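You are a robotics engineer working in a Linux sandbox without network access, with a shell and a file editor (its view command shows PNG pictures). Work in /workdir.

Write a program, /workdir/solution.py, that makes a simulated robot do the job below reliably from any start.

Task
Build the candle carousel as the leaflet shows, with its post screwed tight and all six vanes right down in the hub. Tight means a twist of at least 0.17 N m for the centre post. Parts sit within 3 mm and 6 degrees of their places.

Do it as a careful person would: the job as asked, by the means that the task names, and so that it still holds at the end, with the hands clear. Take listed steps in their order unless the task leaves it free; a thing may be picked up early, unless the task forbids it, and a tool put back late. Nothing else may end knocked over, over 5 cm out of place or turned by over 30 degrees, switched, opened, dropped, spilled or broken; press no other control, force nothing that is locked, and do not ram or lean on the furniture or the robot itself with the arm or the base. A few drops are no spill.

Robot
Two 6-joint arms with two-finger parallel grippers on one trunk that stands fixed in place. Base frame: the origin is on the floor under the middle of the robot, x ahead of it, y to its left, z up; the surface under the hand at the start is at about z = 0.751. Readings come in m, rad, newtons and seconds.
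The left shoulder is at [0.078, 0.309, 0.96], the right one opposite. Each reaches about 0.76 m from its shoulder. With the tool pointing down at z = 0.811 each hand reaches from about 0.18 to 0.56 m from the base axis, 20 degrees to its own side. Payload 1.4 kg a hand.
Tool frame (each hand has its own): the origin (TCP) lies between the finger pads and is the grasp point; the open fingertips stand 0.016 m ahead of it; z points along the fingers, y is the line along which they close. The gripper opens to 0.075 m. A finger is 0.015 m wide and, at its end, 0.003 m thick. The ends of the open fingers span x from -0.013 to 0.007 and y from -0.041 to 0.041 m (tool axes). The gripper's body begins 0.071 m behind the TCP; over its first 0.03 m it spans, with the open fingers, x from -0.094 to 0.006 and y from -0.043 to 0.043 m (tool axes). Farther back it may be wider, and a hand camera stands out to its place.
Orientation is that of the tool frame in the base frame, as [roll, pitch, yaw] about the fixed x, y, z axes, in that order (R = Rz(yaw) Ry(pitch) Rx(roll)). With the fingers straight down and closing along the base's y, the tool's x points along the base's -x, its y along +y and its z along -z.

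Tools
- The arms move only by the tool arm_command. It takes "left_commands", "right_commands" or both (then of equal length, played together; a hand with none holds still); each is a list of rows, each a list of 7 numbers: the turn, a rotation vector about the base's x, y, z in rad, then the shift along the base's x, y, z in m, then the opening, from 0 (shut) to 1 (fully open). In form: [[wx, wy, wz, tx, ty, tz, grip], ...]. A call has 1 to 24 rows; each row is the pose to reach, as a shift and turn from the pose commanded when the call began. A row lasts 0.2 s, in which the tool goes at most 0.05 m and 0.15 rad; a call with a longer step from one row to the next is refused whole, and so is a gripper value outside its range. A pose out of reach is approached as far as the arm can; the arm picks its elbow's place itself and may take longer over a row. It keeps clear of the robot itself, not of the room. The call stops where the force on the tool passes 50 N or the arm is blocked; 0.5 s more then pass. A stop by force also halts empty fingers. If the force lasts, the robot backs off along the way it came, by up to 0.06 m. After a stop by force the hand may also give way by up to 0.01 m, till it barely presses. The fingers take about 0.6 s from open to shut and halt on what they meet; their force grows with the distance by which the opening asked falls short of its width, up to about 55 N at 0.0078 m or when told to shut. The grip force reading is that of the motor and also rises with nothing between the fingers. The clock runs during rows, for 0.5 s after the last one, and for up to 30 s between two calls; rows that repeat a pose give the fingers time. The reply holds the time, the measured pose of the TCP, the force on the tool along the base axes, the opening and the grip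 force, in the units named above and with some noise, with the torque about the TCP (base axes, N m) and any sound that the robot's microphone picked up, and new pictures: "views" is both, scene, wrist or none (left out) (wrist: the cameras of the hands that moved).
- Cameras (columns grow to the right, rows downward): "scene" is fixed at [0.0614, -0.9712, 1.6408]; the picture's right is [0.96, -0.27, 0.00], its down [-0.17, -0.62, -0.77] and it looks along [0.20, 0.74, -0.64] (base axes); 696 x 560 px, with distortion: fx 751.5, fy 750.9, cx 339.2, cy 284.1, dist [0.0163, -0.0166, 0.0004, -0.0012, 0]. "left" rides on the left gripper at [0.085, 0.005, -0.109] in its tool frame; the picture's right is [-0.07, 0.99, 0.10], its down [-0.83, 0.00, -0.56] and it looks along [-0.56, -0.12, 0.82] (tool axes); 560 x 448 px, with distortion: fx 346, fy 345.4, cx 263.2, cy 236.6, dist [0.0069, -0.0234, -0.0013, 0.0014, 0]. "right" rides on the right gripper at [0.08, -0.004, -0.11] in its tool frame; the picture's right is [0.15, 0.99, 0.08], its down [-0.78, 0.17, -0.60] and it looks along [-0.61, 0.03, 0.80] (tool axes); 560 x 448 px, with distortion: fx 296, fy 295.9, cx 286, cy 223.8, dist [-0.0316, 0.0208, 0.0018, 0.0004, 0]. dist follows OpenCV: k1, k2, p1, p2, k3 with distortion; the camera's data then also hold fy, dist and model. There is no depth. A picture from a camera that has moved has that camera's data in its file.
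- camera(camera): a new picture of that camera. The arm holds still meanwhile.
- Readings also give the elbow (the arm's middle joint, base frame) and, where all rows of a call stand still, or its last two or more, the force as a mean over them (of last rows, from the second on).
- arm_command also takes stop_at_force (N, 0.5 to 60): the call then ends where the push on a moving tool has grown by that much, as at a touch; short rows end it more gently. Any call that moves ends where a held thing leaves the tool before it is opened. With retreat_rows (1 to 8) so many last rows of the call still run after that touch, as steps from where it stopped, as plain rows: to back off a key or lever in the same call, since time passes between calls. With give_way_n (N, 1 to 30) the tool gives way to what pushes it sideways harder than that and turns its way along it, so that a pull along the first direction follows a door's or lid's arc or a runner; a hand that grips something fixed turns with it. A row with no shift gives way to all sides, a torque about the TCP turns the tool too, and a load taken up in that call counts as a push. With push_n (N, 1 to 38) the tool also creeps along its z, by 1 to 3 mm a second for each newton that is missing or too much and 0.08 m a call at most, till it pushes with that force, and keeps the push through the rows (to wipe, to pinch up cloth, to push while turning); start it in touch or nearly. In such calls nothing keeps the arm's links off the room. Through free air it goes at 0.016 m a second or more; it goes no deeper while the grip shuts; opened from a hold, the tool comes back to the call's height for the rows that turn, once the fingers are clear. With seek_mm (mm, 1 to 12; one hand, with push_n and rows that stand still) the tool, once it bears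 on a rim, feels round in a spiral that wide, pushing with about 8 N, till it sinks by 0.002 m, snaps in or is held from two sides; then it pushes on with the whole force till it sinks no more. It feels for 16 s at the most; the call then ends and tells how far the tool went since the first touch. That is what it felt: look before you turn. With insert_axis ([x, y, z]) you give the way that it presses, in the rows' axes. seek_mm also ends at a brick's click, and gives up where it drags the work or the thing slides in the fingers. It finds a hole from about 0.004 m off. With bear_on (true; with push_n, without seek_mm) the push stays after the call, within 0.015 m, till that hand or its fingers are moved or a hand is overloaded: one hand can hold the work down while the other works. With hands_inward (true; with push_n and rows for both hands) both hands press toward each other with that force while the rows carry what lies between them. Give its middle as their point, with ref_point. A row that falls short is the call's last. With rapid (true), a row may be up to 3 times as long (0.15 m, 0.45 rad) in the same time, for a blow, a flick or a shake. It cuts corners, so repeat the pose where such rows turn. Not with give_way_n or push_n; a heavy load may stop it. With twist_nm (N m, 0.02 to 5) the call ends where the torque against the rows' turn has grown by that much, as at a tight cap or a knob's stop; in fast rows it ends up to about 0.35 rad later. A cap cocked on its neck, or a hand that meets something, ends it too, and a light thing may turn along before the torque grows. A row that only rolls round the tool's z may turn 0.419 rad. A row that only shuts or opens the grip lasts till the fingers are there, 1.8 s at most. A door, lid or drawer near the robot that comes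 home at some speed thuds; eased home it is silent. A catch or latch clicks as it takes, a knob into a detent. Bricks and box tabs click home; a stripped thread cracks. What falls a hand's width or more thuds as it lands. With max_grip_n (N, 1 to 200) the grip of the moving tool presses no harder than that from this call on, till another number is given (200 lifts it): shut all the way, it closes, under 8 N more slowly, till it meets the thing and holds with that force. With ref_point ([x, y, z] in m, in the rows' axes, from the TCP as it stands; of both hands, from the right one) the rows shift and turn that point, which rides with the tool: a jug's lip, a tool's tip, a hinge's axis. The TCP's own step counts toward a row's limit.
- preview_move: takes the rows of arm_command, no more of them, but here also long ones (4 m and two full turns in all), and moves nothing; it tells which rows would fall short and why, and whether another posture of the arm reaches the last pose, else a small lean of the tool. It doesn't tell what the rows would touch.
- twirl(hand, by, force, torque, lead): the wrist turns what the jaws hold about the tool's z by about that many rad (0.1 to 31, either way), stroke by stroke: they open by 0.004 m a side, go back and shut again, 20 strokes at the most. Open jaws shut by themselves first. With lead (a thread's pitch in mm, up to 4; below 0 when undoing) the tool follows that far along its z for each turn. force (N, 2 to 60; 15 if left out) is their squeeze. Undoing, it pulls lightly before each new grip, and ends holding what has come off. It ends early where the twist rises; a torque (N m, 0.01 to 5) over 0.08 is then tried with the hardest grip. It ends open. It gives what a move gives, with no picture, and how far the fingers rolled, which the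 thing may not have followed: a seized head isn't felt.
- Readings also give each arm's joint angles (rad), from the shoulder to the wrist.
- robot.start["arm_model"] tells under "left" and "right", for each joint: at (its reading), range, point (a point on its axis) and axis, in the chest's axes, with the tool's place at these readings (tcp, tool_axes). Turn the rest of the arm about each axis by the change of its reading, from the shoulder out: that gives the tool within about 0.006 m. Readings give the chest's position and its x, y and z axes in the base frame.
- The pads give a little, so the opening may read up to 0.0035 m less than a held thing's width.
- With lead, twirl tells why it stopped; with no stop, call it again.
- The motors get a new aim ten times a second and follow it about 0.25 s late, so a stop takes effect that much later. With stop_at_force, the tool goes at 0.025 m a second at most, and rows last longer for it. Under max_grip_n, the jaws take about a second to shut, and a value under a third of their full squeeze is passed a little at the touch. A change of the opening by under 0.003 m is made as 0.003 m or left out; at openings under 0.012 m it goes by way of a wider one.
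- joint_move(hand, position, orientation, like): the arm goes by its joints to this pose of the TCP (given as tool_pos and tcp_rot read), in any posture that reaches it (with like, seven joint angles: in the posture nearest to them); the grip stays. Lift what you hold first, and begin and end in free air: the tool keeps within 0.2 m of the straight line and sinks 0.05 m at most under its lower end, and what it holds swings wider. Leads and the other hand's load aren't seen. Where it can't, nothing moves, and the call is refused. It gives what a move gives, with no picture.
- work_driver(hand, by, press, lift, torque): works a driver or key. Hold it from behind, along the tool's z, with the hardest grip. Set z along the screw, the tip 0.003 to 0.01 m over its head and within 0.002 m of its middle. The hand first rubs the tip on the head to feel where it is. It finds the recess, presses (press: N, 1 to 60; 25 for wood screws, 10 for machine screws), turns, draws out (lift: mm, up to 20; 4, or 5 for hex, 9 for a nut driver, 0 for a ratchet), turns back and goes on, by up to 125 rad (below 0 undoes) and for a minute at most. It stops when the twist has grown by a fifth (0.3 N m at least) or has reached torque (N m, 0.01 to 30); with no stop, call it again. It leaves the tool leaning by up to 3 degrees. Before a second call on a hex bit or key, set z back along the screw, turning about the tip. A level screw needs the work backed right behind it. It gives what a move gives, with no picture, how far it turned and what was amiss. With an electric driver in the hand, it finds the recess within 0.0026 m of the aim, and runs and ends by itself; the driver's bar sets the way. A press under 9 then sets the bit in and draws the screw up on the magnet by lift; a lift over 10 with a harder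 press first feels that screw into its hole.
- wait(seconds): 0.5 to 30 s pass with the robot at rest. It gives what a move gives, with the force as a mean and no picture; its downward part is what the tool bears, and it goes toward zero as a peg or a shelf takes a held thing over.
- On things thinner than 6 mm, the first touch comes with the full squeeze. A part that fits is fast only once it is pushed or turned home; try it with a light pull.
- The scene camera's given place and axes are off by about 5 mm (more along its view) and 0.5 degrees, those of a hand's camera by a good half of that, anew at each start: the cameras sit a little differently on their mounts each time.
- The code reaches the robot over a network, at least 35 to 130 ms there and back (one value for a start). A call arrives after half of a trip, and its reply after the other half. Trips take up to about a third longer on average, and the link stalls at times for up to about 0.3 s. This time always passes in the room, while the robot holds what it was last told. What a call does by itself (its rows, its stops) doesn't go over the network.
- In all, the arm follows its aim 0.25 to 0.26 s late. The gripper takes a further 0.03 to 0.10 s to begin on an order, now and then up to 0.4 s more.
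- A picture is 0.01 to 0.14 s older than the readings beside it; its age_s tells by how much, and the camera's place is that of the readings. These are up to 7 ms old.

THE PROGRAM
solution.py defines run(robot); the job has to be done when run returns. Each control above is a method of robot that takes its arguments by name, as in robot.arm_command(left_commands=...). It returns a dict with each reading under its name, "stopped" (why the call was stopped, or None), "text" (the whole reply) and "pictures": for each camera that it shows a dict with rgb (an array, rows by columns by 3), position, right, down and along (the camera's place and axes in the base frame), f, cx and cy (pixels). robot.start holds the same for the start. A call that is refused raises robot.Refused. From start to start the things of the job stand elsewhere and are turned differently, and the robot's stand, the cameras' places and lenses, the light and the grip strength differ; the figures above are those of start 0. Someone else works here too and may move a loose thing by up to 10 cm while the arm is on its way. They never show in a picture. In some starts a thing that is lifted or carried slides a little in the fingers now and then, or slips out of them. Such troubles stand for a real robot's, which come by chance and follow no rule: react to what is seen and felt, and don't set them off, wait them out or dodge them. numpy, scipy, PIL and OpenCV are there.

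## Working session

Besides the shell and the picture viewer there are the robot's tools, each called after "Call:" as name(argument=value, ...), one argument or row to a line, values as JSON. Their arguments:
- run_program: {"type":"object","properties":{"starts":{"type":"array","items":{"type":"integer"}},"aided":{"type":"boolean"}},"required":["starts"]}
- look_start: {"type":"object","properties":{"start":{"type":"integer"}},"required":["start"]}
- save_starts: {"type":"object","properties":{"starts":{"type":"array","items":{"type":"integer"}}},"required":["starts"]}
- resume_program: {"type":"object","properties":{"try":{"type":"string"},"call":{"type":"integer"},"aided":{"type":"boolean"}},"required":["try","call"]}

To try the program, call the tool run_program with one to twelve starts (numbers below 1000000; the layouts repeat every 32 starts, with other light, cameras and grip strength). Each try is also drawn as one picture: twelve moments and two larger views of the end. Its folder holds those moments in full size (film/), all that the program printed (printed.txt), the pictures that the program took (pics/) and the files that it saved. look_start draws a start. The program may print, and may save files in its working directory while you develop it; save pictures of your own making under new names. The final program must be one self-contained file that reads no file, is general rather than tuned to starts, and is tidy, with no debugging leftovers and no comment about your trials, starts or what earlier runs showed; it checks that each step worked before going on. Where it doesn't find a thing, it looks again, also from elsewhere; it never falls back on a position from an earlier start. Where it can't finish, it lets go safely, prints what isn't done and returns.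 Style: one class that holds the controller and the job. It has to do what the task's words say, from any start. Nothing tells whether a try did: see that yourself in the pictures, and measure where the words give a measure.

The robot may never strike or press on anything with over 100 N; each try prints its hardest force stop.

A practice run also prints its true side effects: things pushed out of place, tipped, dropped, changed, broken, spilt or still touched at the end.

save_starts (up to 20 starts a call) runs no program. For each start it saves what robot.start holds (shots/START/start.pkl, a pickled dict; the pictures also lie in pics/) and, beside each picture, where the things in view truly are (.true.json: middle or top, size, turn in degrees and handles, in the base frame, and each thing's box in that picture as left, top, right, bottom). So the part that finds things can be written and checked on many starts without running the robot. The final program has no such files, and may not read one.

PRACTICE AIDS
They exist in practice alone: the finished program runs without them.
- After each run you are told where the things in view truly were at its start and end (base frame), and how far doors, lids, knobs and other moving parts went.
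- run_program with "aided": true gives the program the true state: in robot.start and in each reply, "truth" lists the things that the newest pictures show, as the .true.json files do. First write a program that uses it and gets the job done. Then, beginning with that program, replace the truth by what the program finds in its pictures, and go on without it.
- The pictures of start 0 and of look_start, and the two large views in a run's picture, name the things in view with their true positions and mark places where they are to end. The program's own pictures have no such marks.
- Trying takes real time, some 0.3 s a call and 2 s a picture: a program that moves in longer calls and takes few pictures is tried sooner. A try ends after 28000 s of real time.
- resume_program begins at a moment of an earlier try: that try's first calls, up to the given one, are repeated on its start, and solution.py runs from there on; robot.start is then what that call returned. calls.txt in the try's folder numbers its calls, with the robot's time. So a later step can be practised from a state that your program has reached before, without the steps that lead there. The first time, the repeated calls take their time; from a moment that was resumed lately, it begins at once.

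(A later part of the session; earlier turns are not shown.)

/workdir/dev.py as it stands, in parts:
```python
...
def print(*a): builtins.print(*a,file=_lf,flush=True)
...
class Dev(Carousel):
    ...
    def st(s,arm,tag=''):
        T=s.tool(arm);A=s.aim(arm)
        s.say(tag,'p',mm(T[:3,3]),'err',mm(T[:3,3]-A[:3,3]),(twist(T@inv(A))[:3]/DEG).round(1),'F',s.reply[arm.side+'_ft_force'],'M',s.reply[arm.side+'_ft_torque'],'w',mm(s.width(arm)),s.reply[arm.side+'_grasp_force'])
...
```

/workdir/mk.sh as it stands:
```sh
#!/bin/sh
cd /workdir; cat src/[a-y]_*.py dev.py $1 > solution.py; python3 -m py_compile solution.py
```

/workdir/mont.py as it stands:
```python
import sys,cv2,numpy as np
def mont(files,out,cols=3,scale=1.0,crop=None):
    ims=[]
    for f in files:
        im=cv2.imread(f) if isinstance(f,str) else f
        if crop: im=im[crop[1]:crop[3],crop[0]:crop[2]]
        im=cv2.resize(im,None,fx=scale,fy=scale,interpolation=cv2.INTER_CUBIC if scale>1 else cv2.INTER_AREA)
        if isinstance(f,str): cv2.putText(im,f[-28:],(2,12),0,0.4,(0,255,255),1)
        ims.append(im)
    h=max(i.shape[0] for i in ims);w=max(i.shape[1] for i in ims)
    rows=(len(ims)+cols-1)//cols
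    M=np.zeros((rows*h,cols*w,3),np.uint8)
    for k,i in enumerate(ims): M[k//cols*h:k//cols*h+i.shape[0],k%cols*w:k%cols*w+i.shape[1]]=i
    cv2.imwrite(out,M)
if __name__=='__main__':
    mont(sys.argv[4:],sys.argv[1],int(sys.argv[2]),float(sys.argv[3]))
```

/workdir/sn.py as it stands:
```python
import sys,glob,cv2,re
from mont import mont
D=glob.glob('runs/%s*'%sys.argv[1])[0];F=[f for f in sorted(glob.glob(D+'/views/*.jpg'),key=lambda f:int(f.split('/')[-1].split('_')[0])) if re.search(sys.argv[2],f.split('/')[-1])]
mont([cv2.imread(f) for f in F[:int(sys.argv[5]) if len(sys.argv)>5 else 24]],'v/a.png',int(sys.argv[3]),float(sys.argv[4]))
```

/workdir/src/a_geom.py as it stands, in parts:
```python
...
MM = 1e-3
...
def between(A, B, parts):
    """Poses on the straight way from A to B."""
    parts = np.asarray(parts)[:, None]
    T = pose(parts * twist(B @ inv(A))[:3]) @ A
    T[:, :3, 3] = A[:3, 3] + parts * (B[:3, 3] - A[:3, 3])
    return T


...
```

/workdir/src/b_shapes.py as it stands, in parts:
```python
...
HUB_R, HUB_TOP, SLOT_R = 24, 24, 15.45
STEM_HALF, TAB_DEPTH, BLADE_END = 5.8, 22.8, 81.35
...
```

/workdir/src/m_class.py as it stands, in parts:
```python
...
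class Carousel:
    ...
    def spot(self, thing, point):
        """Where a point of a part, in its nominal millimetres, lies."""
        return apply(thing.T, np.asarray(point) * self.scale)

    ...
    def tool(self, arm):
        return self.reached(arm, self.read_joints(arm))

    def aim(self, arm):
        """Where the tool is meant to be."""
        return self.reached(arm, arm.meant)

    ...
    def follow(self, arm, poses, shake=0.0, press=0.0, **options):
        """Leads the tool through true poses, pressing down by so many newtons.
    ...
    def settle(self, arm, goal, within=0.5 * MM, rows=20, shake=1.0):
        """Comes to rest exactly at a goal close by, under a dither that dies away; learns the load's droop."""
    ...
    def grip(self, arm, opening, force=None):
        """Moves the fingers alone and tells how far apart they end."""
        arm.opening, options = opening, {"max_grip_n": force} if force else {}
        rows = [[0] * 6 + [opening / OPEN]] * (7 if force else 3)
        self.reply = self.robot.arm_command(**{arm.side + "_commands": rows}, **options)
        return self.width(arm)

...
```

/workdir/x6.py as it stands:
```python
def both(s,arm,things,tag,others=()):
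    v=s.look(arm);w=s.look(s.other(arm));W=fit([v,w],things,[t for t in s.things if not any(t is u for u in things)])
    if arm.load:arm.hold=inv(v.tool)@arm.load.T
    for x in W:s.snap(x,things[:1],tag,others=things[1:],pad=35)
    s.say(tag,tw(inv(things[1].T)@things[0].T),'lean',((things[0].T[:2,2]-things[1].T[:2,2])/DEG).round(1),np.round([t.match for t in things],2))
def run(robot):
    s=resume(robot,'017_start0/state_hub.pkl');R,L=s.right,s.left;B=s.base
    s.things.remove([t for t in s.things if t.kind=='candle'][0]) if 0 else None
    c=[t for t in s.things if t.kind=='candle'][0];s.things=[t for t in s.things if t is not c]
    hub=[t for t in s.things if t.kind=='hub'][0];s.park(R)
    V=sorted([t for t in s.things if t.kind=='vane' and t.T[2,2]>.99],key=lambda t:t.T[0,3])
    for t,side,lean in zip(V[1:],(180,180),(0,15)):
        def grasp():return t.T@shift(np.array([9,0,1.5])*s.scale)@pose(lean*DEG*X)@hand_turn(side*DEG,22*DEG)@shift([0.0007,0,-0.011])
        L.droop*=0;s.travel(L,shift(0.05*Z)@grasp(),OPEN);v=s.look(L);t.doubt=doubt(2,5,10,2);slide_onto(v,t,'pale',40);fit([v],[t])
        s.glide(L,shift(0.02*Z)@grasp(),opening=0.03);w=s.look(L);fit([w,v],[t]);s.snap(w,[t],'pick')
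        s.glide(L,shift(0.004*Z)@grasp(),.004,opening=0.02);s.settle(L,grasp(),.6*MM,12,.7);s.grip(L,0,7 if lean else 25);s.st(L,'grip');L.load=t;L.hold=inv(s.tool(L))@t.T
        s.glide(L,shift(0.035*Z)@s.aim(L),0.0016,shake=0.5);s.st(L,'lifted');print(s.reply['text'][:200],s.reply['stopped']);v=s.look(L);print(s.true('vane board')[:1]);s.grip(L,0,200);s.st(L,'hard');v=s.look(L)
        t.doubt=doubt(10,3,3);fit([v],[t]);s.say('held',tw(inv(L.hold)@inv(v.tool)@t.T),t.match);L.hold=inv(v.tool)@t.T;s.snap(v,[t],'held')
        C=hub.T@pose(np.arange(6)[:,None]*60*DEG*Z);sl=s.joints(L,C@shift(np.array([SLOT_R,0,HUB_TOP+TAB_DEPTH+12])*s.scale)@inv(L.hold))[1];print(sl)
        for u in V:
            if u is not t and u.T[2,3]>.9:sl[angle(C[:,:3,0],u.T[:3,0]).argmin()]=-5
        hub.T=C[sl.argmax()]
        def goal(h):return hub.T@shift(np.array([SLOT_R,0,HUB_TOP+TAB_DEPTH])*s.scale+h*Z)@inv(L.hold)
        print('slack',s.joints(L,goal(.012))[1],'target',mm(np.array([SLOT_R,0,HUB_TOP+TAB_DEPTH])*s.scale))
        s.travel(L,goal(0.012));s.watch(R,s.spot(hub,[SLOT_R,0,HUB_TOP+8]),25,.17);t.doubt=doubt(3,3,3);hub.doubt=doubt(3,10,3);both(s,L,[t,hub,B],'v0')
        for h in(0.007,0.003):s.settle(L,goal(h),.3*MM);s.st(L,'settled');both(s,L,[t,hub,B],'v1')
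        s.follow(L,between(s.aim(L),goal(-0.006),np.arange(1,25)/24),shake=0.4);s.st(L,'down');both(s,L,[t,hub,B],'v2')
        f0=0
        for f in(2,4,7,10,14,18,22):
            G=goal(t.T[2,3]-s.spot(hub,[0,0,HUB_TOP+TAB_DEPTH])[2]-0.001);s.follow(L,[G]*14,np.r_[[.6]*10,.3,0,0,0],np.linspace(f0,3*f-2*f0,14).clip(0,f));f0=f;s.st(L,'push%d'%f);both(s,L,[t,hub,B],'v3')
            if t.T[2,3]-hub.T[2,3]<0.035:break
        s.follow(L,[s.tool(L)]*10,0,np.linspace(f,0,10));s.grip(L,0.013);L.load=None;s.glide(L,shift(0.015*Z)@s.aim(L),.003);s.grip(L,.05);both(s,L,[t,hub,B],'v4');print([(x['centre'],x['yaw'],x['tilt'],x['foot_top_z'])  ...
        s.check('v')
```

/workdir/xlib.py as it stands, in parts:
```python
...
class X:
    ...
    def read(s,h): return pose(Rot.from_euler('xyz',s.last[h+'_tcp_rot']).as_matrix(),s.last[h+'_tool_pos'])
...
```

Call:
resume_program(
  try="017_start0",
  call=248,
  aided=true,
)

```text
start 0: the program ran to its end; ended at 857 s after 180 calls; force stops 0; side effects: carousel candle on the floor; the hand isn't clear of carousel vane; picture: runs/019_start0/film.png
truly, at the start (base frame, m): carousel base middle [0.431, -0.03, 0.769], turned -178.0 degrees; thin red candle middle [0.345, -0.229, 0.808], turned 84.0 degrees; thin red candle middle [0.347, -0.281, 0.808], turned -5.0 degrees; thin red candle middle [0.349, -0.332, 0.808], turned -32.0 degrees; thin red candle middle [0.351, -0.384, 0.808], turned 1.0 degrees; vane hub middle [0.448, -0.176, 0.776], turned 145.0 degrees; wooden vane middle [0.27, 0.297, 0.764], turned -68.0 degrees; wooden vane middle [0.405, 0.321, 0.785], turned -86.0 degrees; wooden vane middle [0.542, 0.326, 0.764], turned 5.0 degrees; wooden vane middle [0.327, 0.183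, 0.785], turned -86.0 degrees; wooden vane middle [0.415, 0.189, 0.785], turned -86.0 degrees; wooden vane middle [0.502, 0.196, 0.785], turned -86.0 degrees; centre post middle [0.493, -0.36, 0.844], turned -51.0 degrees; mould half middle [0.472, 0.507, 0.805], turned 126.0 degrees; vane board middle [0.41, 0.253, 0.768], turned -86.0 degrees; carousel post board middle [0.435, -0.303, 0.766], turned -88.0 degrees
truly, at the end (base frame, m): carousel base middle [0.398, 0.003, 0.769], turned 151.0 degrees; thin red candle middle [0.373, -0.03, 0.008], turned 170.0 degrees; thin red candle middle [0.347, -0.281, 0.808], turned -5.0 degrees; thin red candle middle [0.349, -0.332, 0.808], turned -32.0 degrees; thin red candle middle [0.351, -0.384, 0.808], turned 1.0 degrees; vane hub middle [0.398, 0.002, 0.93], turned -58.0 degrees; wooden vane middle [0.263, 0.301, 0.764], turned -71.0 degrees; wooden vane middle [0.369, -0.051, 0.958], turned -120.0 degrees; wooden vane middle [0.596, 0.349, 0.763], turned -85.0 degrees; wooden vane middle [0.424, 0.058, 0.957], turned 66.0 degrees; wooden vane middle [0.459, 0.007, 0.958], turned 5.0 degrees; wooden vane middle [0.514, -0.175, 0.764], turned -145.0 degrees; centre post middle [0.398, 0.003, 0.856], turned -139.0 degrees; carousel leaflet middle [0.686, -0.064, 0.884], turned -87.0 degrees; carousel post board middle [0.435, -0.303, 0.766], turned -88.0 degrees; vane board middle [0.402, 0.249, 0.768], turned -90.0 degrees
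```

```bash
cd /workdir && D=$(ls -d runs/* | tail -1); cat $D/out.txt | cut -c1-170; python3 sn.py 019 'held|v2|v4' 5 0.7
```

```text
#9 t469 grip p [317.6 226.9 802.4] err [-0.3 -0.  -0.1] [0.  0.1 0. ] F [-0.5, 0.7, 0.9] M [0.0, -0.01, -0.02] w 3.4 28.2
#10 t474 lifted p [317.  226.1 835.4] err [-0.9 -0.9 -2.1] [-0.4  0.1  0.2] F [1.4, -0.3, 0.3] M [0.05, -0.01, 0.04] w 3.4 28.2
[{'name': 'vane board', 'centre': [0.41, 0.253, 0.768], 'size': [0.268, 0.289, 0.034], 'yaw': -86.0, 'tilt': 0, 'foot_top_z': [0.751, 0.785]}]
#12 t476 hard p [316.7 225.2 835.8] err [-1.3 -1.8 -1.7] [-0.4  0.1  0. ] F [-0.2, 0.1, -0.5] M [-0.01, 0.0, 0.0] w 3.1 55.0
#13 t476 held [-1.5 -2.   1.4] deg [-0.9 -0.4 -1. ] mm 0.30303030303030304
[-0.649 -0.085  0.226  0.209 -0.093 -0.504]
slack 0.23010788833278495 target [17.3  0.  52.3]
#18 t487 v0 [ 1.4  0.5 -5.9] deg [14.7 -1.1 62.7] mm lean [-1.1 -0.9] [0.89 0.84 0.9 ]
#24 t508 v1 [-0.7  2.7  0.7] deg [19.5  0.1 53.2] mm lean [ 1.6 -2.3] [0.87 0.84 0.91]
#30 t528 v1 [ 0.7 -3.   2.4] deg [15.1  0.2 58.1] mm lean [-1.6  2.6] [0.87 0.85 0.91]
#31 t534 down p [405.4   2.9 979.3] err [ 0.  -0.1  6.1] [-0.4 -0.9  0.4] F [0.8, 0.3, 2.6] M [0.06, 0.02, -0.04] w 3.1 55.0
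#33 t534 v2 [ 2.1 -3.3 -4.3] deg [15.  -1.2 53.1] mm lean [-3.   2.4] [0.9  0.87 0.91]
#34 t540 down p [407.5   1.7 976.6] err [-0.5  0.5 19. ] [-1.2 -1.7  0.2] F [-2.6, 2.8, 4.6] M [0.12, 0.05, 0.0] w 3.1 55.3
#36 t540 v3 [ 1.  -2.1  0.1] deg [15.9 -0.4 52. ] mm lean [-1.7  1.6] [0.95 0.84 0.91]
swung 14 {'name': 'vane hub', 'centre': [0.394, 0.014, 0.93], 'size': [0.054, 0.054, 0.027], 'yaw': -155.0, 'tilt': 3, 'foot_top_z': [0.915, 0.945]} [0.393, 0.014, 0.856]
#45 t552 v4 [-2.7  1.2  3.2] deg [17.8  1.3 51.7] mm lean [2.4 1.7] [0.95 0.78 0.87]
[([0.393, 0.014, 0.93], -155.0, 3, [0.915, 0.945]), ([0.446, -0.018, 0.957], -31.0, 4, [0.933, 0.98])]
#45 t552 CHECKPOINT v
#55 t576 grip p [388.3 364.8 799.6] err [ 0.1 -0.3 -0.1] [-0.1 -0.  -0. ] F [-0.7, -0.4, -1.0] M [-0.01, -0.04, 0.01] w 3.4 27.8
#56 t581 lifted p [389.1 363.9 834.9] err [ 0.9 -1.2  0.2] [-0.1 -0.4 -0.1] F [2.1, 0.1, -0.2] M [-0.01, 0.04, 0.02] w 3.4 27.6
[{'name': 'vane board', 'centre': [0.41, 0.253, 0.768], 'size': [0.268, 0.289, 0.034], 'yaw': -86.0, 'tilt': 0, 'foot_top_z': [0.751, 0.785]}]
#58 t583 hard p [389.3 363.6 835.2] err [ 1.1 -1.4  0.5] [-0.1 -0.5 -0.1] F [0.0, -0.4, 0.3] M [0.05, 0.01, -0.02] w 3.1 55.4
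#59 t583 held [ 0.5 -0.5 -0.1] deg [0.2 0.2 0.1] mm 0.9563758389261745
[-1.    -1.     0.189  0.404  0.024 -1.   ]
slack 0.40719657764595685 target [17.3  0.  52.3]
#63 t591 v0 [-0.4  0.5  1.5] deg [18.9 -2.6 67.9] mm lean [-0.6 -0.1] [0.9  0.86 0.89]
#69 t611 v1 [-0.2 -0.2 -0.2] deg [17.3  1.4 55.6] mm lean [ 0.1 -0.3] [0.92 0.86 0.9 ]
#75 t632 v1 [-0.4  0.4  2.1] deg [16.9  0.5 53. ] mm lean [-0.5 -0.1] [0.92 0.83 0.9 ]
#76 t637 down p [373.3  43.7 978.1] err [-0.7 -1.4  5.4] [-0.4 -0.3  0.1] F [-0.2, -0.3, 1.2] M [0.0, -0.02, 0.02] w 3.1 55.3
#78 t637 v2 [-0.3 -2.5  0.9] deg [15.5  0.5 52.9] mm lean [ 1.8 -1.8] [0.92 0.86 0.89]
#79 t643 down p [372.4  45.2 974.4] err [ 0.6 -0.4 17.9] [-1.5 -1.8  0.4] F [-1.3, 0.9, 7.7] M [0.04, -0.07, 0.07] w 3.1 54.6
#81 t643 v3 [ 0.  -0.1  0.2] deg [16.6  0.3 52.3] mm lean [ 0.1 -0. ] [0.94 0.9  0.87]
swung 14 {'name': 'vane hub', 'centre': [0.394, 0.012, 0.93], 'size': [0.054, 0.054, 0.027], 'yaw': -115.0, 'tilt': 0, 'foot_top_z': [0.916, 0.943]} [0.394, 0.012, 0.856]
#90 t655 v4 [ 1.   3.  -3.2] deg [19.1 -0.2 51.6] mm lean [-3.1  0.7] [0.92 0.93 0.88]
[([0.394, 0.012, 0.93], -115.0, 2, [0.915, 0.944]), ([0.453, 0.022, 0.959], 8.0, 7, [0.936, 0.983])]
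#90 t655 CHECKPOINT v
#100 t679 grip p [402.2 235.9 800.5] err [-0.8  0.2  0.2] [-0.2  0.3  0.1] F [0.1, 0.2, -0.1] M [0.0, 0.12, 0.03] w 6.2 7.7
#101 t684 lifted p [391.8 234.6 825.2] err [-11.2  -1.1 -10.2] [-0.3  2.4 -0.2] F [-0.2, 0.5, -0.6] M [0.01, 0.08, 0.0] w 5.3 1.8
[{'name': 'vane board', 'centre': [0.4, 0.253, 0.768], 'size': [0.268, 0.289, 0.034], 'yaw': -89.0, 'tilt': 0, 'foot_top_z': [0.751, 0.785]}]
#103 t686 hard p [387.3 234.5 824.2] err [-15.7  -1.2 -11.2] [-0.4  3.5  0.4] F [-2.3, 1.1, 1.1] M [0.04, 0.03, -0.03] w 3.1 55.7
#104 t686 held [10.7  2.4 -4.1] deg [-2.  -0.  -0.9] mm 0.5
[-0.319  0.289  0.341  0.214 -1.    -1.   ]
slack 0.34407110831882814 target [17.3  0.  52.3]
#108 t692 v0 [ 3.1 -7.9  1.5] deg [18.   1.3 55.2] mm lean [-7.2  4.5] [0.86 0.79 0.83]
#114 t713 v1 [ 0.3 -0.3  0.3] deg [12.9 -0.1 53.5] mm lean [-0.4  0.1] [0.65 0.75 0.85]
#120 t733 v1 [ 1.5  0.5 -2.3] deg [12.6 -0.9 54. ] mm lean [-1.  -1.3] [0.64 0.71 0.86]
#121 t739 down p [419.3  -0.8 982.3] err [-3.   1.1  7.8] [ 0.1 -0.  -0.2] F [-0.6, 1.9, 1.3] M [0.08, 0.05, 0.04] w 3.1 54.6
#123 t739 v2 [ 0.3  0.2 -1. ] deg [12.2 -0.6 54.1] mm lean [-0.1 -0.4] [0.6  0.7  0.84]
#124 t745 down p [419.8  -1.4 979.9] err [-2.2  2.  20.1] [-0.9 -1.3  0.1] F [-2.4, 3.0, 7.1] M [0.17, 0.14, -0.03] w 3.1 54.7
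#126 t745 v3 [-0.2  0.3 -4.9] deg [11.2 -0.2 54.1] mm lean [ 0.3 -0.1] [0.39 0.72 0.83]
swung 14 {'name': 'vane hub', 'centre': [0.397, 0.003, 0.93], 'size': [0.054, 0.054, 0.027], 'yaw': -73.0, 'tilt': 1, 'foot_top_z': [0.916, 0.944]} [0.397, 0.003, 0.856]
#135 t757 v4 [-0.5 -2.9  1.8] deg [16.6  0.2 50.7] mm lean [-2.8  1. ] [0.85 0.66 0.85]
[([0.397, 0.003, 0.93], -73.0, 3, [0.915, 0.945]), ([0.437, 0.049, 0.957], 50.0, 5, [0.933, 0.981])]
#135 t757 CHECKPOINT v
#145 t781 grip p [475.4 241.1 800.2] err [-1.7  0.4  1.8] [-0.3  0.4  0.3] F [-5.9, 1.5, 10.8] M [-0.04, 0.23, 0.11] w 8.1 25.5
#146 t786 lifted p [469.6 236.8 817. ] err [ -7.4  -4.  -16.4] [-1.   2.  -0.3] F [2.4, -0.2, -3.0] M [0.0, 0.14, 0.07] w 6.7 18.0
[{'name': 'vane board', 'centre': [0.396, 0.25, 0.777], 'size': [0.268, 0.289, 0.034], 'yaw': -90.0, 'tilt': 4, 'foot_top_z': [0.75, 0.803]}]
#148 t788 hard p [469.5 236.7 816.9] err [ -7.5  -4.1 -16.5] [-1.   2.  -0.3] F [1.2, -0.4, -3.4] M [-0.06, 0.12, 0.01] w 6.7 17.9
#149 t788 held [ 6.7 -0.6 -0.3] deg [-0.7  0.1 -1. ] mm 0.4020618556701031
[-1.    -1.    -1.    -0.814  0.418  0.341]
slack 0.34438493378840096 target [17.3  0.  52.3]
#153 t793 v0 [ 1.4  0.3 -3.5] deg [25.5 -0.5 57.1] mm lean [-1.2 -0.7] [0.31 0.75 0.85]
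#159 t814 v1 [-0.5 -1.6 -8.2] deg [13.9 -1.7 57.9] mm lean [-0.2  1.6] [0.33 0.56 0.85]
#165 t834 v1 [ 3.7 -2.6 -1.9] deg [16.3 -0.2 55.8] mm lean [-4.5  0.3] [0.3  0.59 0.87]
#166 t840 down p [418.3  -6.2 983.4] err [ 1.3  0.3 10.2] [-0.6 -1.2 -0.1] F [1.5, -1.8, 6.4] M [0.2, 0.02, 0.04] w 3.1 55.0
#168 t840 v2 [ 2.8 -1.9 -0.8] deg [16.9  2.  55.4] mm lean [-3.4  0.1] [0.4  0.55 0.88]
#169 t845 down p [419.5  -6.4 982.2] err [ 2.8  1.1 22.5] [-1.1 -2.7  0. ] F [-0.1, -0.4, 11.4] M [0.19, 0.01, 0.02] w 3.1 54.9
#171 t845 v3 [ 4.2 -2.4  1.5] deg [17.1  3.  55.5] mm lean [-4.8 -0.1] [0.38 0.58 0.87]
swung 9 {'name': 'vane hub', 'centre': [0.399, 0.002, 0.93], 'size': [0.054, 0.054, 0.027], 'yaw': -59.0, 'tilt': 3, 'foot_top_z': [0.915, 0.945]} [0.398, 0.003, 0.856]
  #176 arm_command heard: thud, thud
#180 t856 v4 [ 2.7 -3.7 19.8] deg [20.4  1.5 56.3] mm lean [-4.5  0.7] [0.2  0.73 0.84]
[([0.398, 0.002, 0.93], -58.0, 3, [0.915, 0.945]), ([0.424, 0.058, 0.957], 66.0, 5, [0.932, 0.981])]
#180 t856 CHECKPOINT v
```

View /workdir/v/a.png

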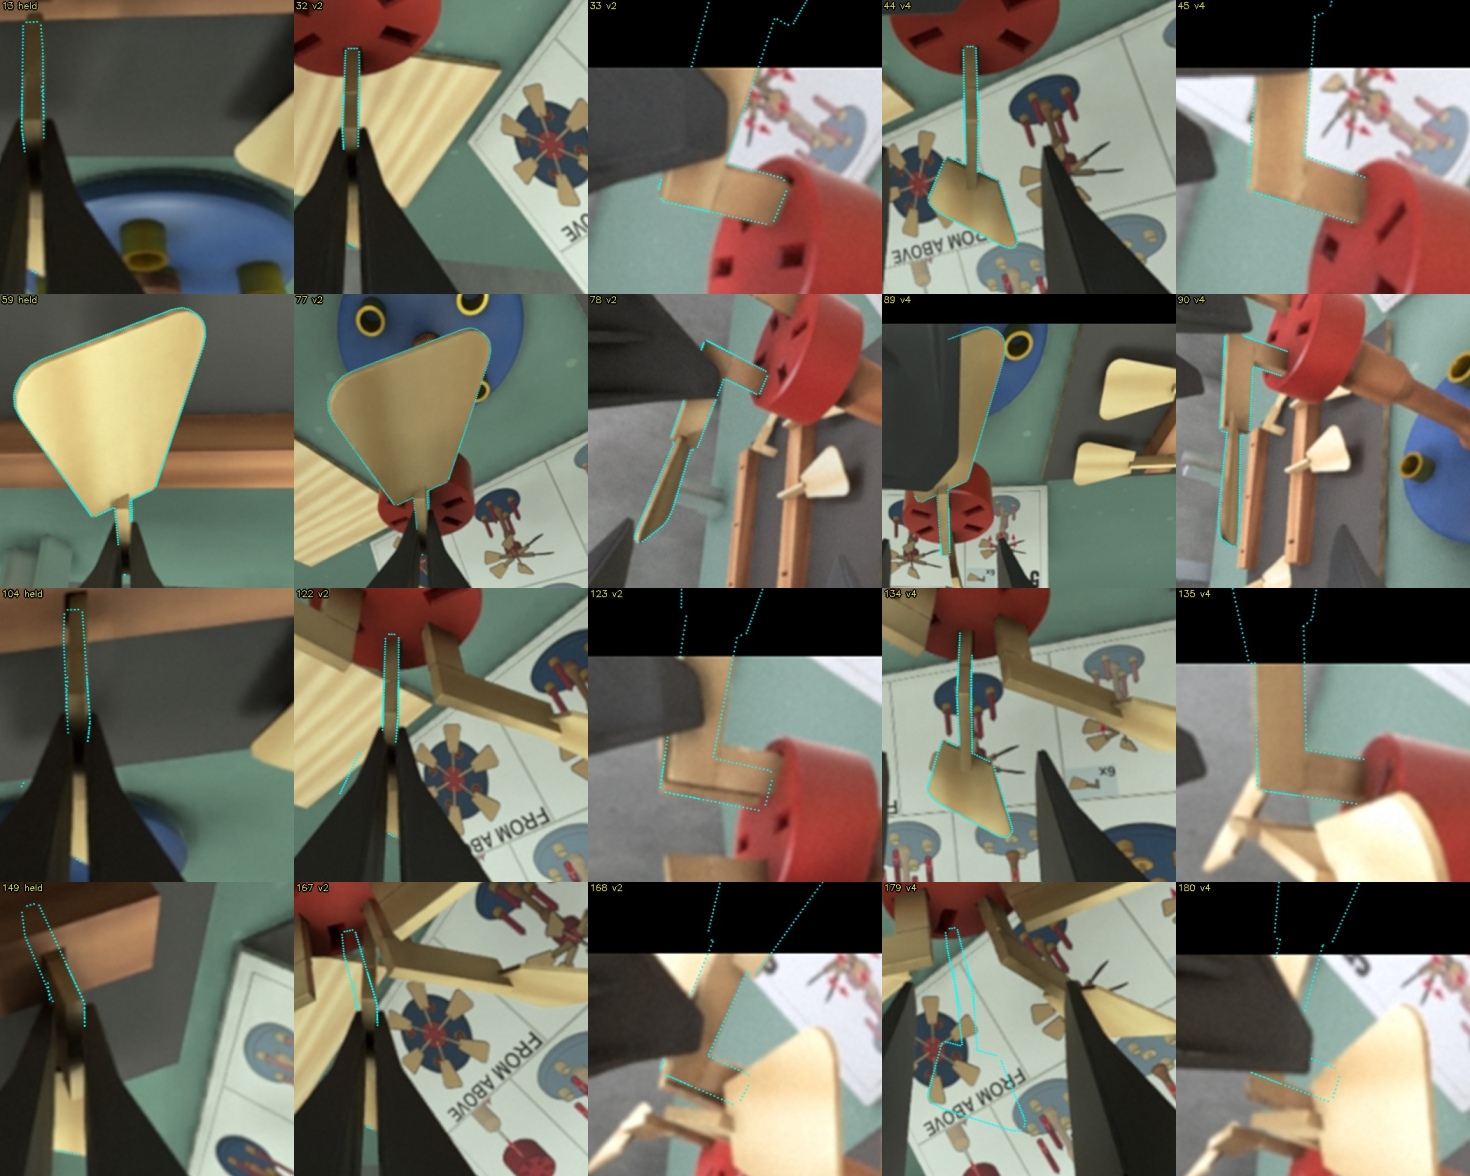

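```bash
cd /workdir && sed -n '346,352p' runs/019_start0/calls.txt; python3 - <<'E'
s=open('x6.py').read()
s=s.replace("zip(V,(0,180,0,0),(0,0,15,28))","zip(V[1:],(180,180),(0,15))")
s=s.replace("s.st(L,'lifted');","s.st(L,'lifted');print(s.reply['text'][:200],s.reply['stopped']);")
s=s.replace("for h in(0.004,0.002):s.settle(L,goal(h),.3*MM);","for h in(0.007,0.003):s.settle(L,goal(h),.3*MM);s.st(L,'settled');")
a=s.index("        s.follow(L,between(s.aim(L),goal(-0.02)");b=s.index("s.grip(L,0.013)")
s=s[:a]+'''        f0=0
        for f in(2,4,7,10,14,18,22):
            G=goal(t.T[2,3]-s.spot(hub,[0,0,HUB_TOP+TAB_DEPTH])[2]-0.001);s.follow(L,[G]*14,np.r_[[.6]*10,.3,0,0,0],np.linspace(f0,3*f-2*f0,14).clip(0,f));f0=f;s.st(L,'push%d'%f);both(s,L,[t,hub,B],'v3')
            if t.T[2,3]-hub.T[2,3]<0.035:break
        s.follow(L,[s.tool(L)]*10,0,np.linspace(f,0,10));'''+s[b:]
open('x6.py','w').write(s)
E
./mk.sh x6.py
```

```text
346 672.9 s arm_command
347 676.3 s arm_command
348 679.1 s arm_command
349 684.0 s arm_command
350 684.1 s camera
351 686.1 s arm_command
352 686.1 s camera
```

Call:
resume_program(
  try="017_start0",
  call=248,
  aided=true,
)

```text
start 0: the program ran to its end; ended at 648 s after 103 calls; force stops 0; side effects: carousel candle on the floor; carousel board a was pushed out of place; carousel base hangs over the edge; carousel vane was dropped, not set down; picture: runs/020_start0/film.png
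truly, at the start (base frame, m): carousel base middle [0.431, -0.03, 0.769], turned -178.0 degrees; thin red candle middle [0.345, -0.229, 0.808], turned 84.0 degrees; thin red candle middle [0.347, -0.281, 0.808], turned -5.0 degrees; thin red candle middle [0.349, -0.332, 0.808], turned -32.0 degrees; thin red candle middle [0.351, -0.384, 0.808], turned 1.0 degrees; vane hub middle [0.448, -0.176, 0.776], turned 145.0 degrees; wooden vane middle [0.27, 0.297, 0.764], turned -68.0 degrees; wooden vane middle [0.405, 0.321, 0.785], turned -86.0 degrees; wooden vane middle [0.542, 0.326, 0.764], turned 5.0 degrees; wooden vane middle [0.327, 0.183, 0.785], turned -86.0 degrees; wooden vane middle [0.415, 0.189, 0.785], turned -86.0 degrees; wooden vane middle [0.502, 0.196, 0.785], turned -86.0 degrees; centre post middle [0.493, -0.36, 0.844], turned -51.0 degrees; mould half middle [0.472, 0.507, 0.805], turned 126.0 degrees; vane board middle [0.41, 0.253, 0.768], turned -86.0 degrees; carousel post board middle [0.435, -0.303, 0.766], turned -88.0 degrees
truly, at the end (base frame, m): carousel base middle [0.233, -0.115, 0.769], turned 144.0 degrees; thin red candle middle [0.373, -0.03, 0.008], turned 170.0 degrees; thin red candle middle [0.347, -0.281, 0.808], turned -5.0 degrees; thin red candle middle [0.349, -0.333, 0.808], turned -32.0 degrees; thin red candle middle [0.351, -0.384, 0.808], turned 1.0 degrees; vane hub middle [0.233, -0.115, 0.93], turned 141.0 degrees; wooden vane middle [0.557, 0.001, 0.763], turned -88.0 degrees; wooden vane middle [0.186, -0.076, 0.948], turned 141.0 degrees; wooden vane middle [0.553, 0.322, 0.763], turned 155.0 degrees; wooden vane middle [0.444, 0.136, 0.788], turned 98.0 degrees; wooden vane middle [0.379, 0.097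, 0.796], turned 61.0 degrees; wooden vane middle [0.271, 0.111, 0.801], turned 98.0 degrees; centre post middle [0.233, -0.115, 0.856], turned -146.0 degrees; vane board middle [0.366, 0.06, 0.778], turned 98.0 degrees; carousel leaflet middle [0.686, -0.064, 0.884], turned -87.0 degrees; carousel post board middle [0.436, -0.303, 0.766], turned -88.0 degrees
```

```bash
cd /workdir && D=$(ls -d runs/* | tail -1); cat $D/out.txt | grep -v '^left_\|^right_' | cut -c1-170; python3 sn.py 020 'v3|v4' 8 0.45 32
```

```text
#11 t476 grip p [388.  366.  799.9] err [-0.3  0.2 -0. ] [ 0.1  0.1 -0.2] F [0.4, 0.1, -0.8] M [0.01, -0.01, 0.0] w 3.4 27.9
#12 t481 lifted p [388.8 364.5 834.6] err [ 0.5 -1.4 -0.3] [ 0.2 -0.5 -0.1] F [-1.2, 0.4, -0.3] M [0.02, -0.04, 0.03] w 3.4 28.5
time: 480.6
 None
[{'name': 'vane board', 'centre': [0.41, 0.253, 0.768], 'size': [0.268, 0.289, 0.034], 'yaw': -86.0, 'tilt': 0, 'foot_top_z': [0.751, 0.785]}]
#14 t483 hard p [389.  363.4 834.6] err [ 0.8 -2.4 -0.3] [ 0.1 -0.6 -0.1] F [0.8, -0.5, -0.5] M [-0.01, 0.0, -0.02] w 3.1 54.9
#15 t483 held [ 0.4 -0.6 -0.2] deg [ 1.  -0.1 -0. ] mm 0.9471947194719472
[ 0.426 -0.127 -1.    -1.    -0.238  0.409]
slack 0.4296300756232807 target [17.3  0.  52.3]
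#19 t491 v0 [-0.7  0.6 -2.6] deg [16.9 -0.5 62.9] mm lean [-0.7 -0.6] [0.92 0.93 0.91]
#20 t496 settled p [367.8  33.6 984.5] err [-0.3 -0.1  0. ] [-0.1 -0.1  0.1] F [-0.4, 0.5, 0.6] M [-0.02, -0.03, -0.02] w 3.1 55.3
#22 t496 v1 [ 0.   0.3 -0.1] deg [17.5  0.6 59.4] mm lean [-0.3  0.1] [0.9  0.94 0.91]
#25 t511 settled p [368.4  34.6 980.4] err [-0.   0.3  0.1] [0.1 0.1 0.1] F [-0.8, 0.0, -1.3] M [-0.01, -0.04, -0.02] w 3.1 54.8
#27 t511 v1 [-0.3 -0.1  0.2] deg [17.  -0.4 55.3] mm lean [ 0.1 -0.3] [0.91 0.94 0.91]
#28 t517 down p [367.3  32.7 976.7] err [-0.9 -1.8  5.6] [-0.7 -0.7 -0.2] F [-1.4, 0.7, 2.0] M [0.0, -0.01, -0.01] w 3.1 54.6
#30 t517 v2 [ 1.3 -1.7 -1. ] deg [15.7 -0.2 52.5] mm lean [1.9 1. ] [0.9  0.93 0.91]
#31 t521 push2 p [366.2  32.4 975.9] err [0.9 0.1 1.3] [ 0.1 -0.2 -0.2] F [-0.1, 0.2, 2.1] M [-0.01, -0.04, -0.02] w 3.1 54.9
#33 t521 v3 [ 0.1  0.2 -2.5] deg [16.7  0.4 52.4] mm lean [-0.2  0.1] [0.92 0.94 0.92]
#34 t525 push4 p [365.7  32.  975.2] err [ 0.1 -0.5  1.3] [-0.  -0.3 -0.1] F [-0.1, -0.3, 3.7] M [-0.01, -0.06, -0.02] w 3.1 55.0
#36 t525 v3 [-0.2  0.3  0. ] deg [16.6  0.3 52.2] mm lean [-0.3 -0.2] [0.91 0.94 0.92]
#37 t529 push7 p [365.4  32.4 974.2] err [0.5 0.  0.8] [ 0.  -0.4 -0.3] F [-0.6, -0.1, 7.1] M [0.0, -0.09, -0.01] w 3.1 54.3
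#39 t529 v3 [-0.1  0.5 -0.5] deg [16.9  0.3 51.9] mm lean [-0.6 -0.1] [0.9  0.94 0.92]
#40 t532 push10 p [365.   32.7 972.2] err [-0.3 -0.  -0.6] [ 0.  -0.1 -0.2] F [-1.2, 0.2, 7.9] M [-0.01, -0.12, -0.05] w 3.1 54.4
#42 t532 v3 [-0.2  0.2 -0.3] deg [17.1  0.3 50.4] mm lean [-0.2 -0.1] [0.91 0.95 0.92]
#43 t536 push14 p [363.8  32.6 969.3] err [-1.  -0.3 -1.1] [ 0.3  0.  -0.4] F [-1.4, 0.2, 13.6] M [-0.02, -0.13, -0.01] w 3.1 55.3
#45 t536 v3 [-0.4 -0.2 16.3] deg [16.2  5.2 48.5] mm lean [ 0.1 -0.4] [0.91 0.66 0.92]
#46 t540 push18 p [365.   41.5 966.7] err [-1.2 -0.3 -1. ] [ 0.3  0.1 -0.2] F [-0.6, -0.7, 17.1] M [-0.06, -0.2, 0.02] w 3.1 54.4
#48 t540 v3 [-1.7 -0.4 -1. ] deg [16.8  1.2 47. ] mm lean [-0.3 -1.7] [0.93 0.87 0.91]
#49 t544 push22 p [364.9  42.3 960.6] err [-0.4 -0.4 -4.5] [ 0.7  0.3 -0.3] F [-0.9, -0.2, 19.1] M [-0.14, -0.26, 0.0] w 3.1 55.2
#51 t544 v3 [-0.6 -0.1 -0. ] deg [17.1  0.4 41.8] mm lean [-0.2 -0.6] [0.89 0.91 0.92]
#57 t552 v4 [-0.1  0.4 -0.3] deg [17.4  0.2 41.6] mm lean [-0.4  0.1] [0.85 0.95 0.92]
[([0.393, 0.015, 0.93], 156.0, 3, [0.915, 0.945]), ([0.338, 0.04, 0.948], 156.0, 3, [0.925, 0.97])]
#57 t552 CHECKPOINT v
  #65 arm_command left hand out of reach, approached as far as the arm can: row 2 (row 2: joint 6 at its end (1 is at the shoulder); short by 0.008 m and 0.017 rad)
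#68 t576 grip p [400.7 232.8 799.9] err [-0.9  1.   0.6] [ 0.2  0.2 -0.6] F [-0.5, -0.1, 3.9] M [0.0, 0.19, -0.03] w 5.9 10.1
#69 t581 lifted p [387.4 229.6 813.2] err [-14.1  -2.2 -21.1] [-0.4  3.9 -1. ] F [0.8, -0.5, -6.1] M [-0.07, 0.11, -0.07] w 5.3 5.4
time: 580.8
[{'name': 'vane board', 'centre': [0.398, 0.25, 0.773], 'size': [0.268, 0.289, 0.034], 'yaw': -89.0, 'tilt': 2, 'foot_top_z': [0.751, 0.796]}]
#71 t583 hard p [385.5 230.1 814.2] err [-16.1  -1.8 -20.1] [-0.6  4.2 -1.6] F [0.7, -1.0, -4.4] M [-0.03, 0.26, -0.07] w 3.4 55.2
#72 t583 held [12.8 -2.1 -0.8] deg [-0.7  0.2 -1.2] mm 0.9379310344827586
[ 0.513  0.163 -1.    -1.    -1.     0.412]
slack 0.4146892866277462 target [17.3  0.  52.3]
#77 t591 v0 [ 5.5 -3.5 -0.5] deg [30.1  6.7 34.1] mm lean [ 6.  -2.6] [0.88 0.06 0.01]
#81 t612 settled p [390.8  61.3 985.2] err [-0.3  0.4 -0.5] [0.1 0.1 0.1] F [0.2, 0.1, 0.2] M [0.0, 0.0, 0.0] w 3.1 54.9
#83 t612 v1 [-0.2 -0.3  0. ] deg [18.4  0.4 58.1] mm lean [-0.1 -0.3] [0.82 0.03 0.02]
#86 t627 settled p [391.7  60.1 981.9] err [ 0.1 -0.1 -0.1] [ 0.  -0.3  0. ] F [0.2, 0.7, -0.3] M [-0.02, 0.03, -0.02] w 3.1 55.0
#88 t627 v1 [-0.2 -0.   0.5] deg [17.5 -0.4 55. ] mm lean [-0.2 -0.1] [0.82 0.02 0.02]
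#89 t633 down p [390.4  59.4 973. ] err [-1.4 -0.4  0.2] [-0.   0.2 -0.1] F [1.6, 0.1, 0.6] M [0.01, -0.03, 0.05] w 3.1 55.4
#91 t633 v2 [ 0.1  0.  -0.1] deg [16.6  1.3 46.4] mm lean [0.1 0. ] [0.82 0.01 0.03]
#92 t637 push2 p [387.9  63.1 963. ] err [-4.   3.  -8.8] [ 1.2  1.5 -0.2] F [0.8, 0.0, -0.1] M [-0.01, 0.01, -0.04] w 3.1 54.7
#94 t637 v3 [ 1.2 -1.2  0.1] deg [22.   4.5 36.4] mm lean [ 1.4 -1. ] [0.86 0.02 0.02]
#95 t640 push4 p [385.8  66.7 947.8] err [ -6.8   7.2 -13.8] [ 2.1  2.5 -0. ] F [-0.4, -0.3, 0.9] M [0.0, 0.01, 0.03] w 3.1 54.9
#97 t640 v3 [ 1.9 -1.7 -1.9] deg [26.9  5.9 20.7] mm lean [ 2.2 -1.3] [0.88 0.05 0.03]
  #99 arm_command heard: thud
#103 t648 v4 [ 2.4 -1.4 -0.1] deg [30.1  7.9 16.5] mm lean [ 2.6 -1. ] [0.03 0.04 0.04]
[([0.233, -0.115, 0.93], 141.0, 3, [0.915, 0.945]), ([0.379, 0.097, 0.796], 61.0, 90, [0.769, 0.822])]
#103 t648 CHECKPOINT v
```

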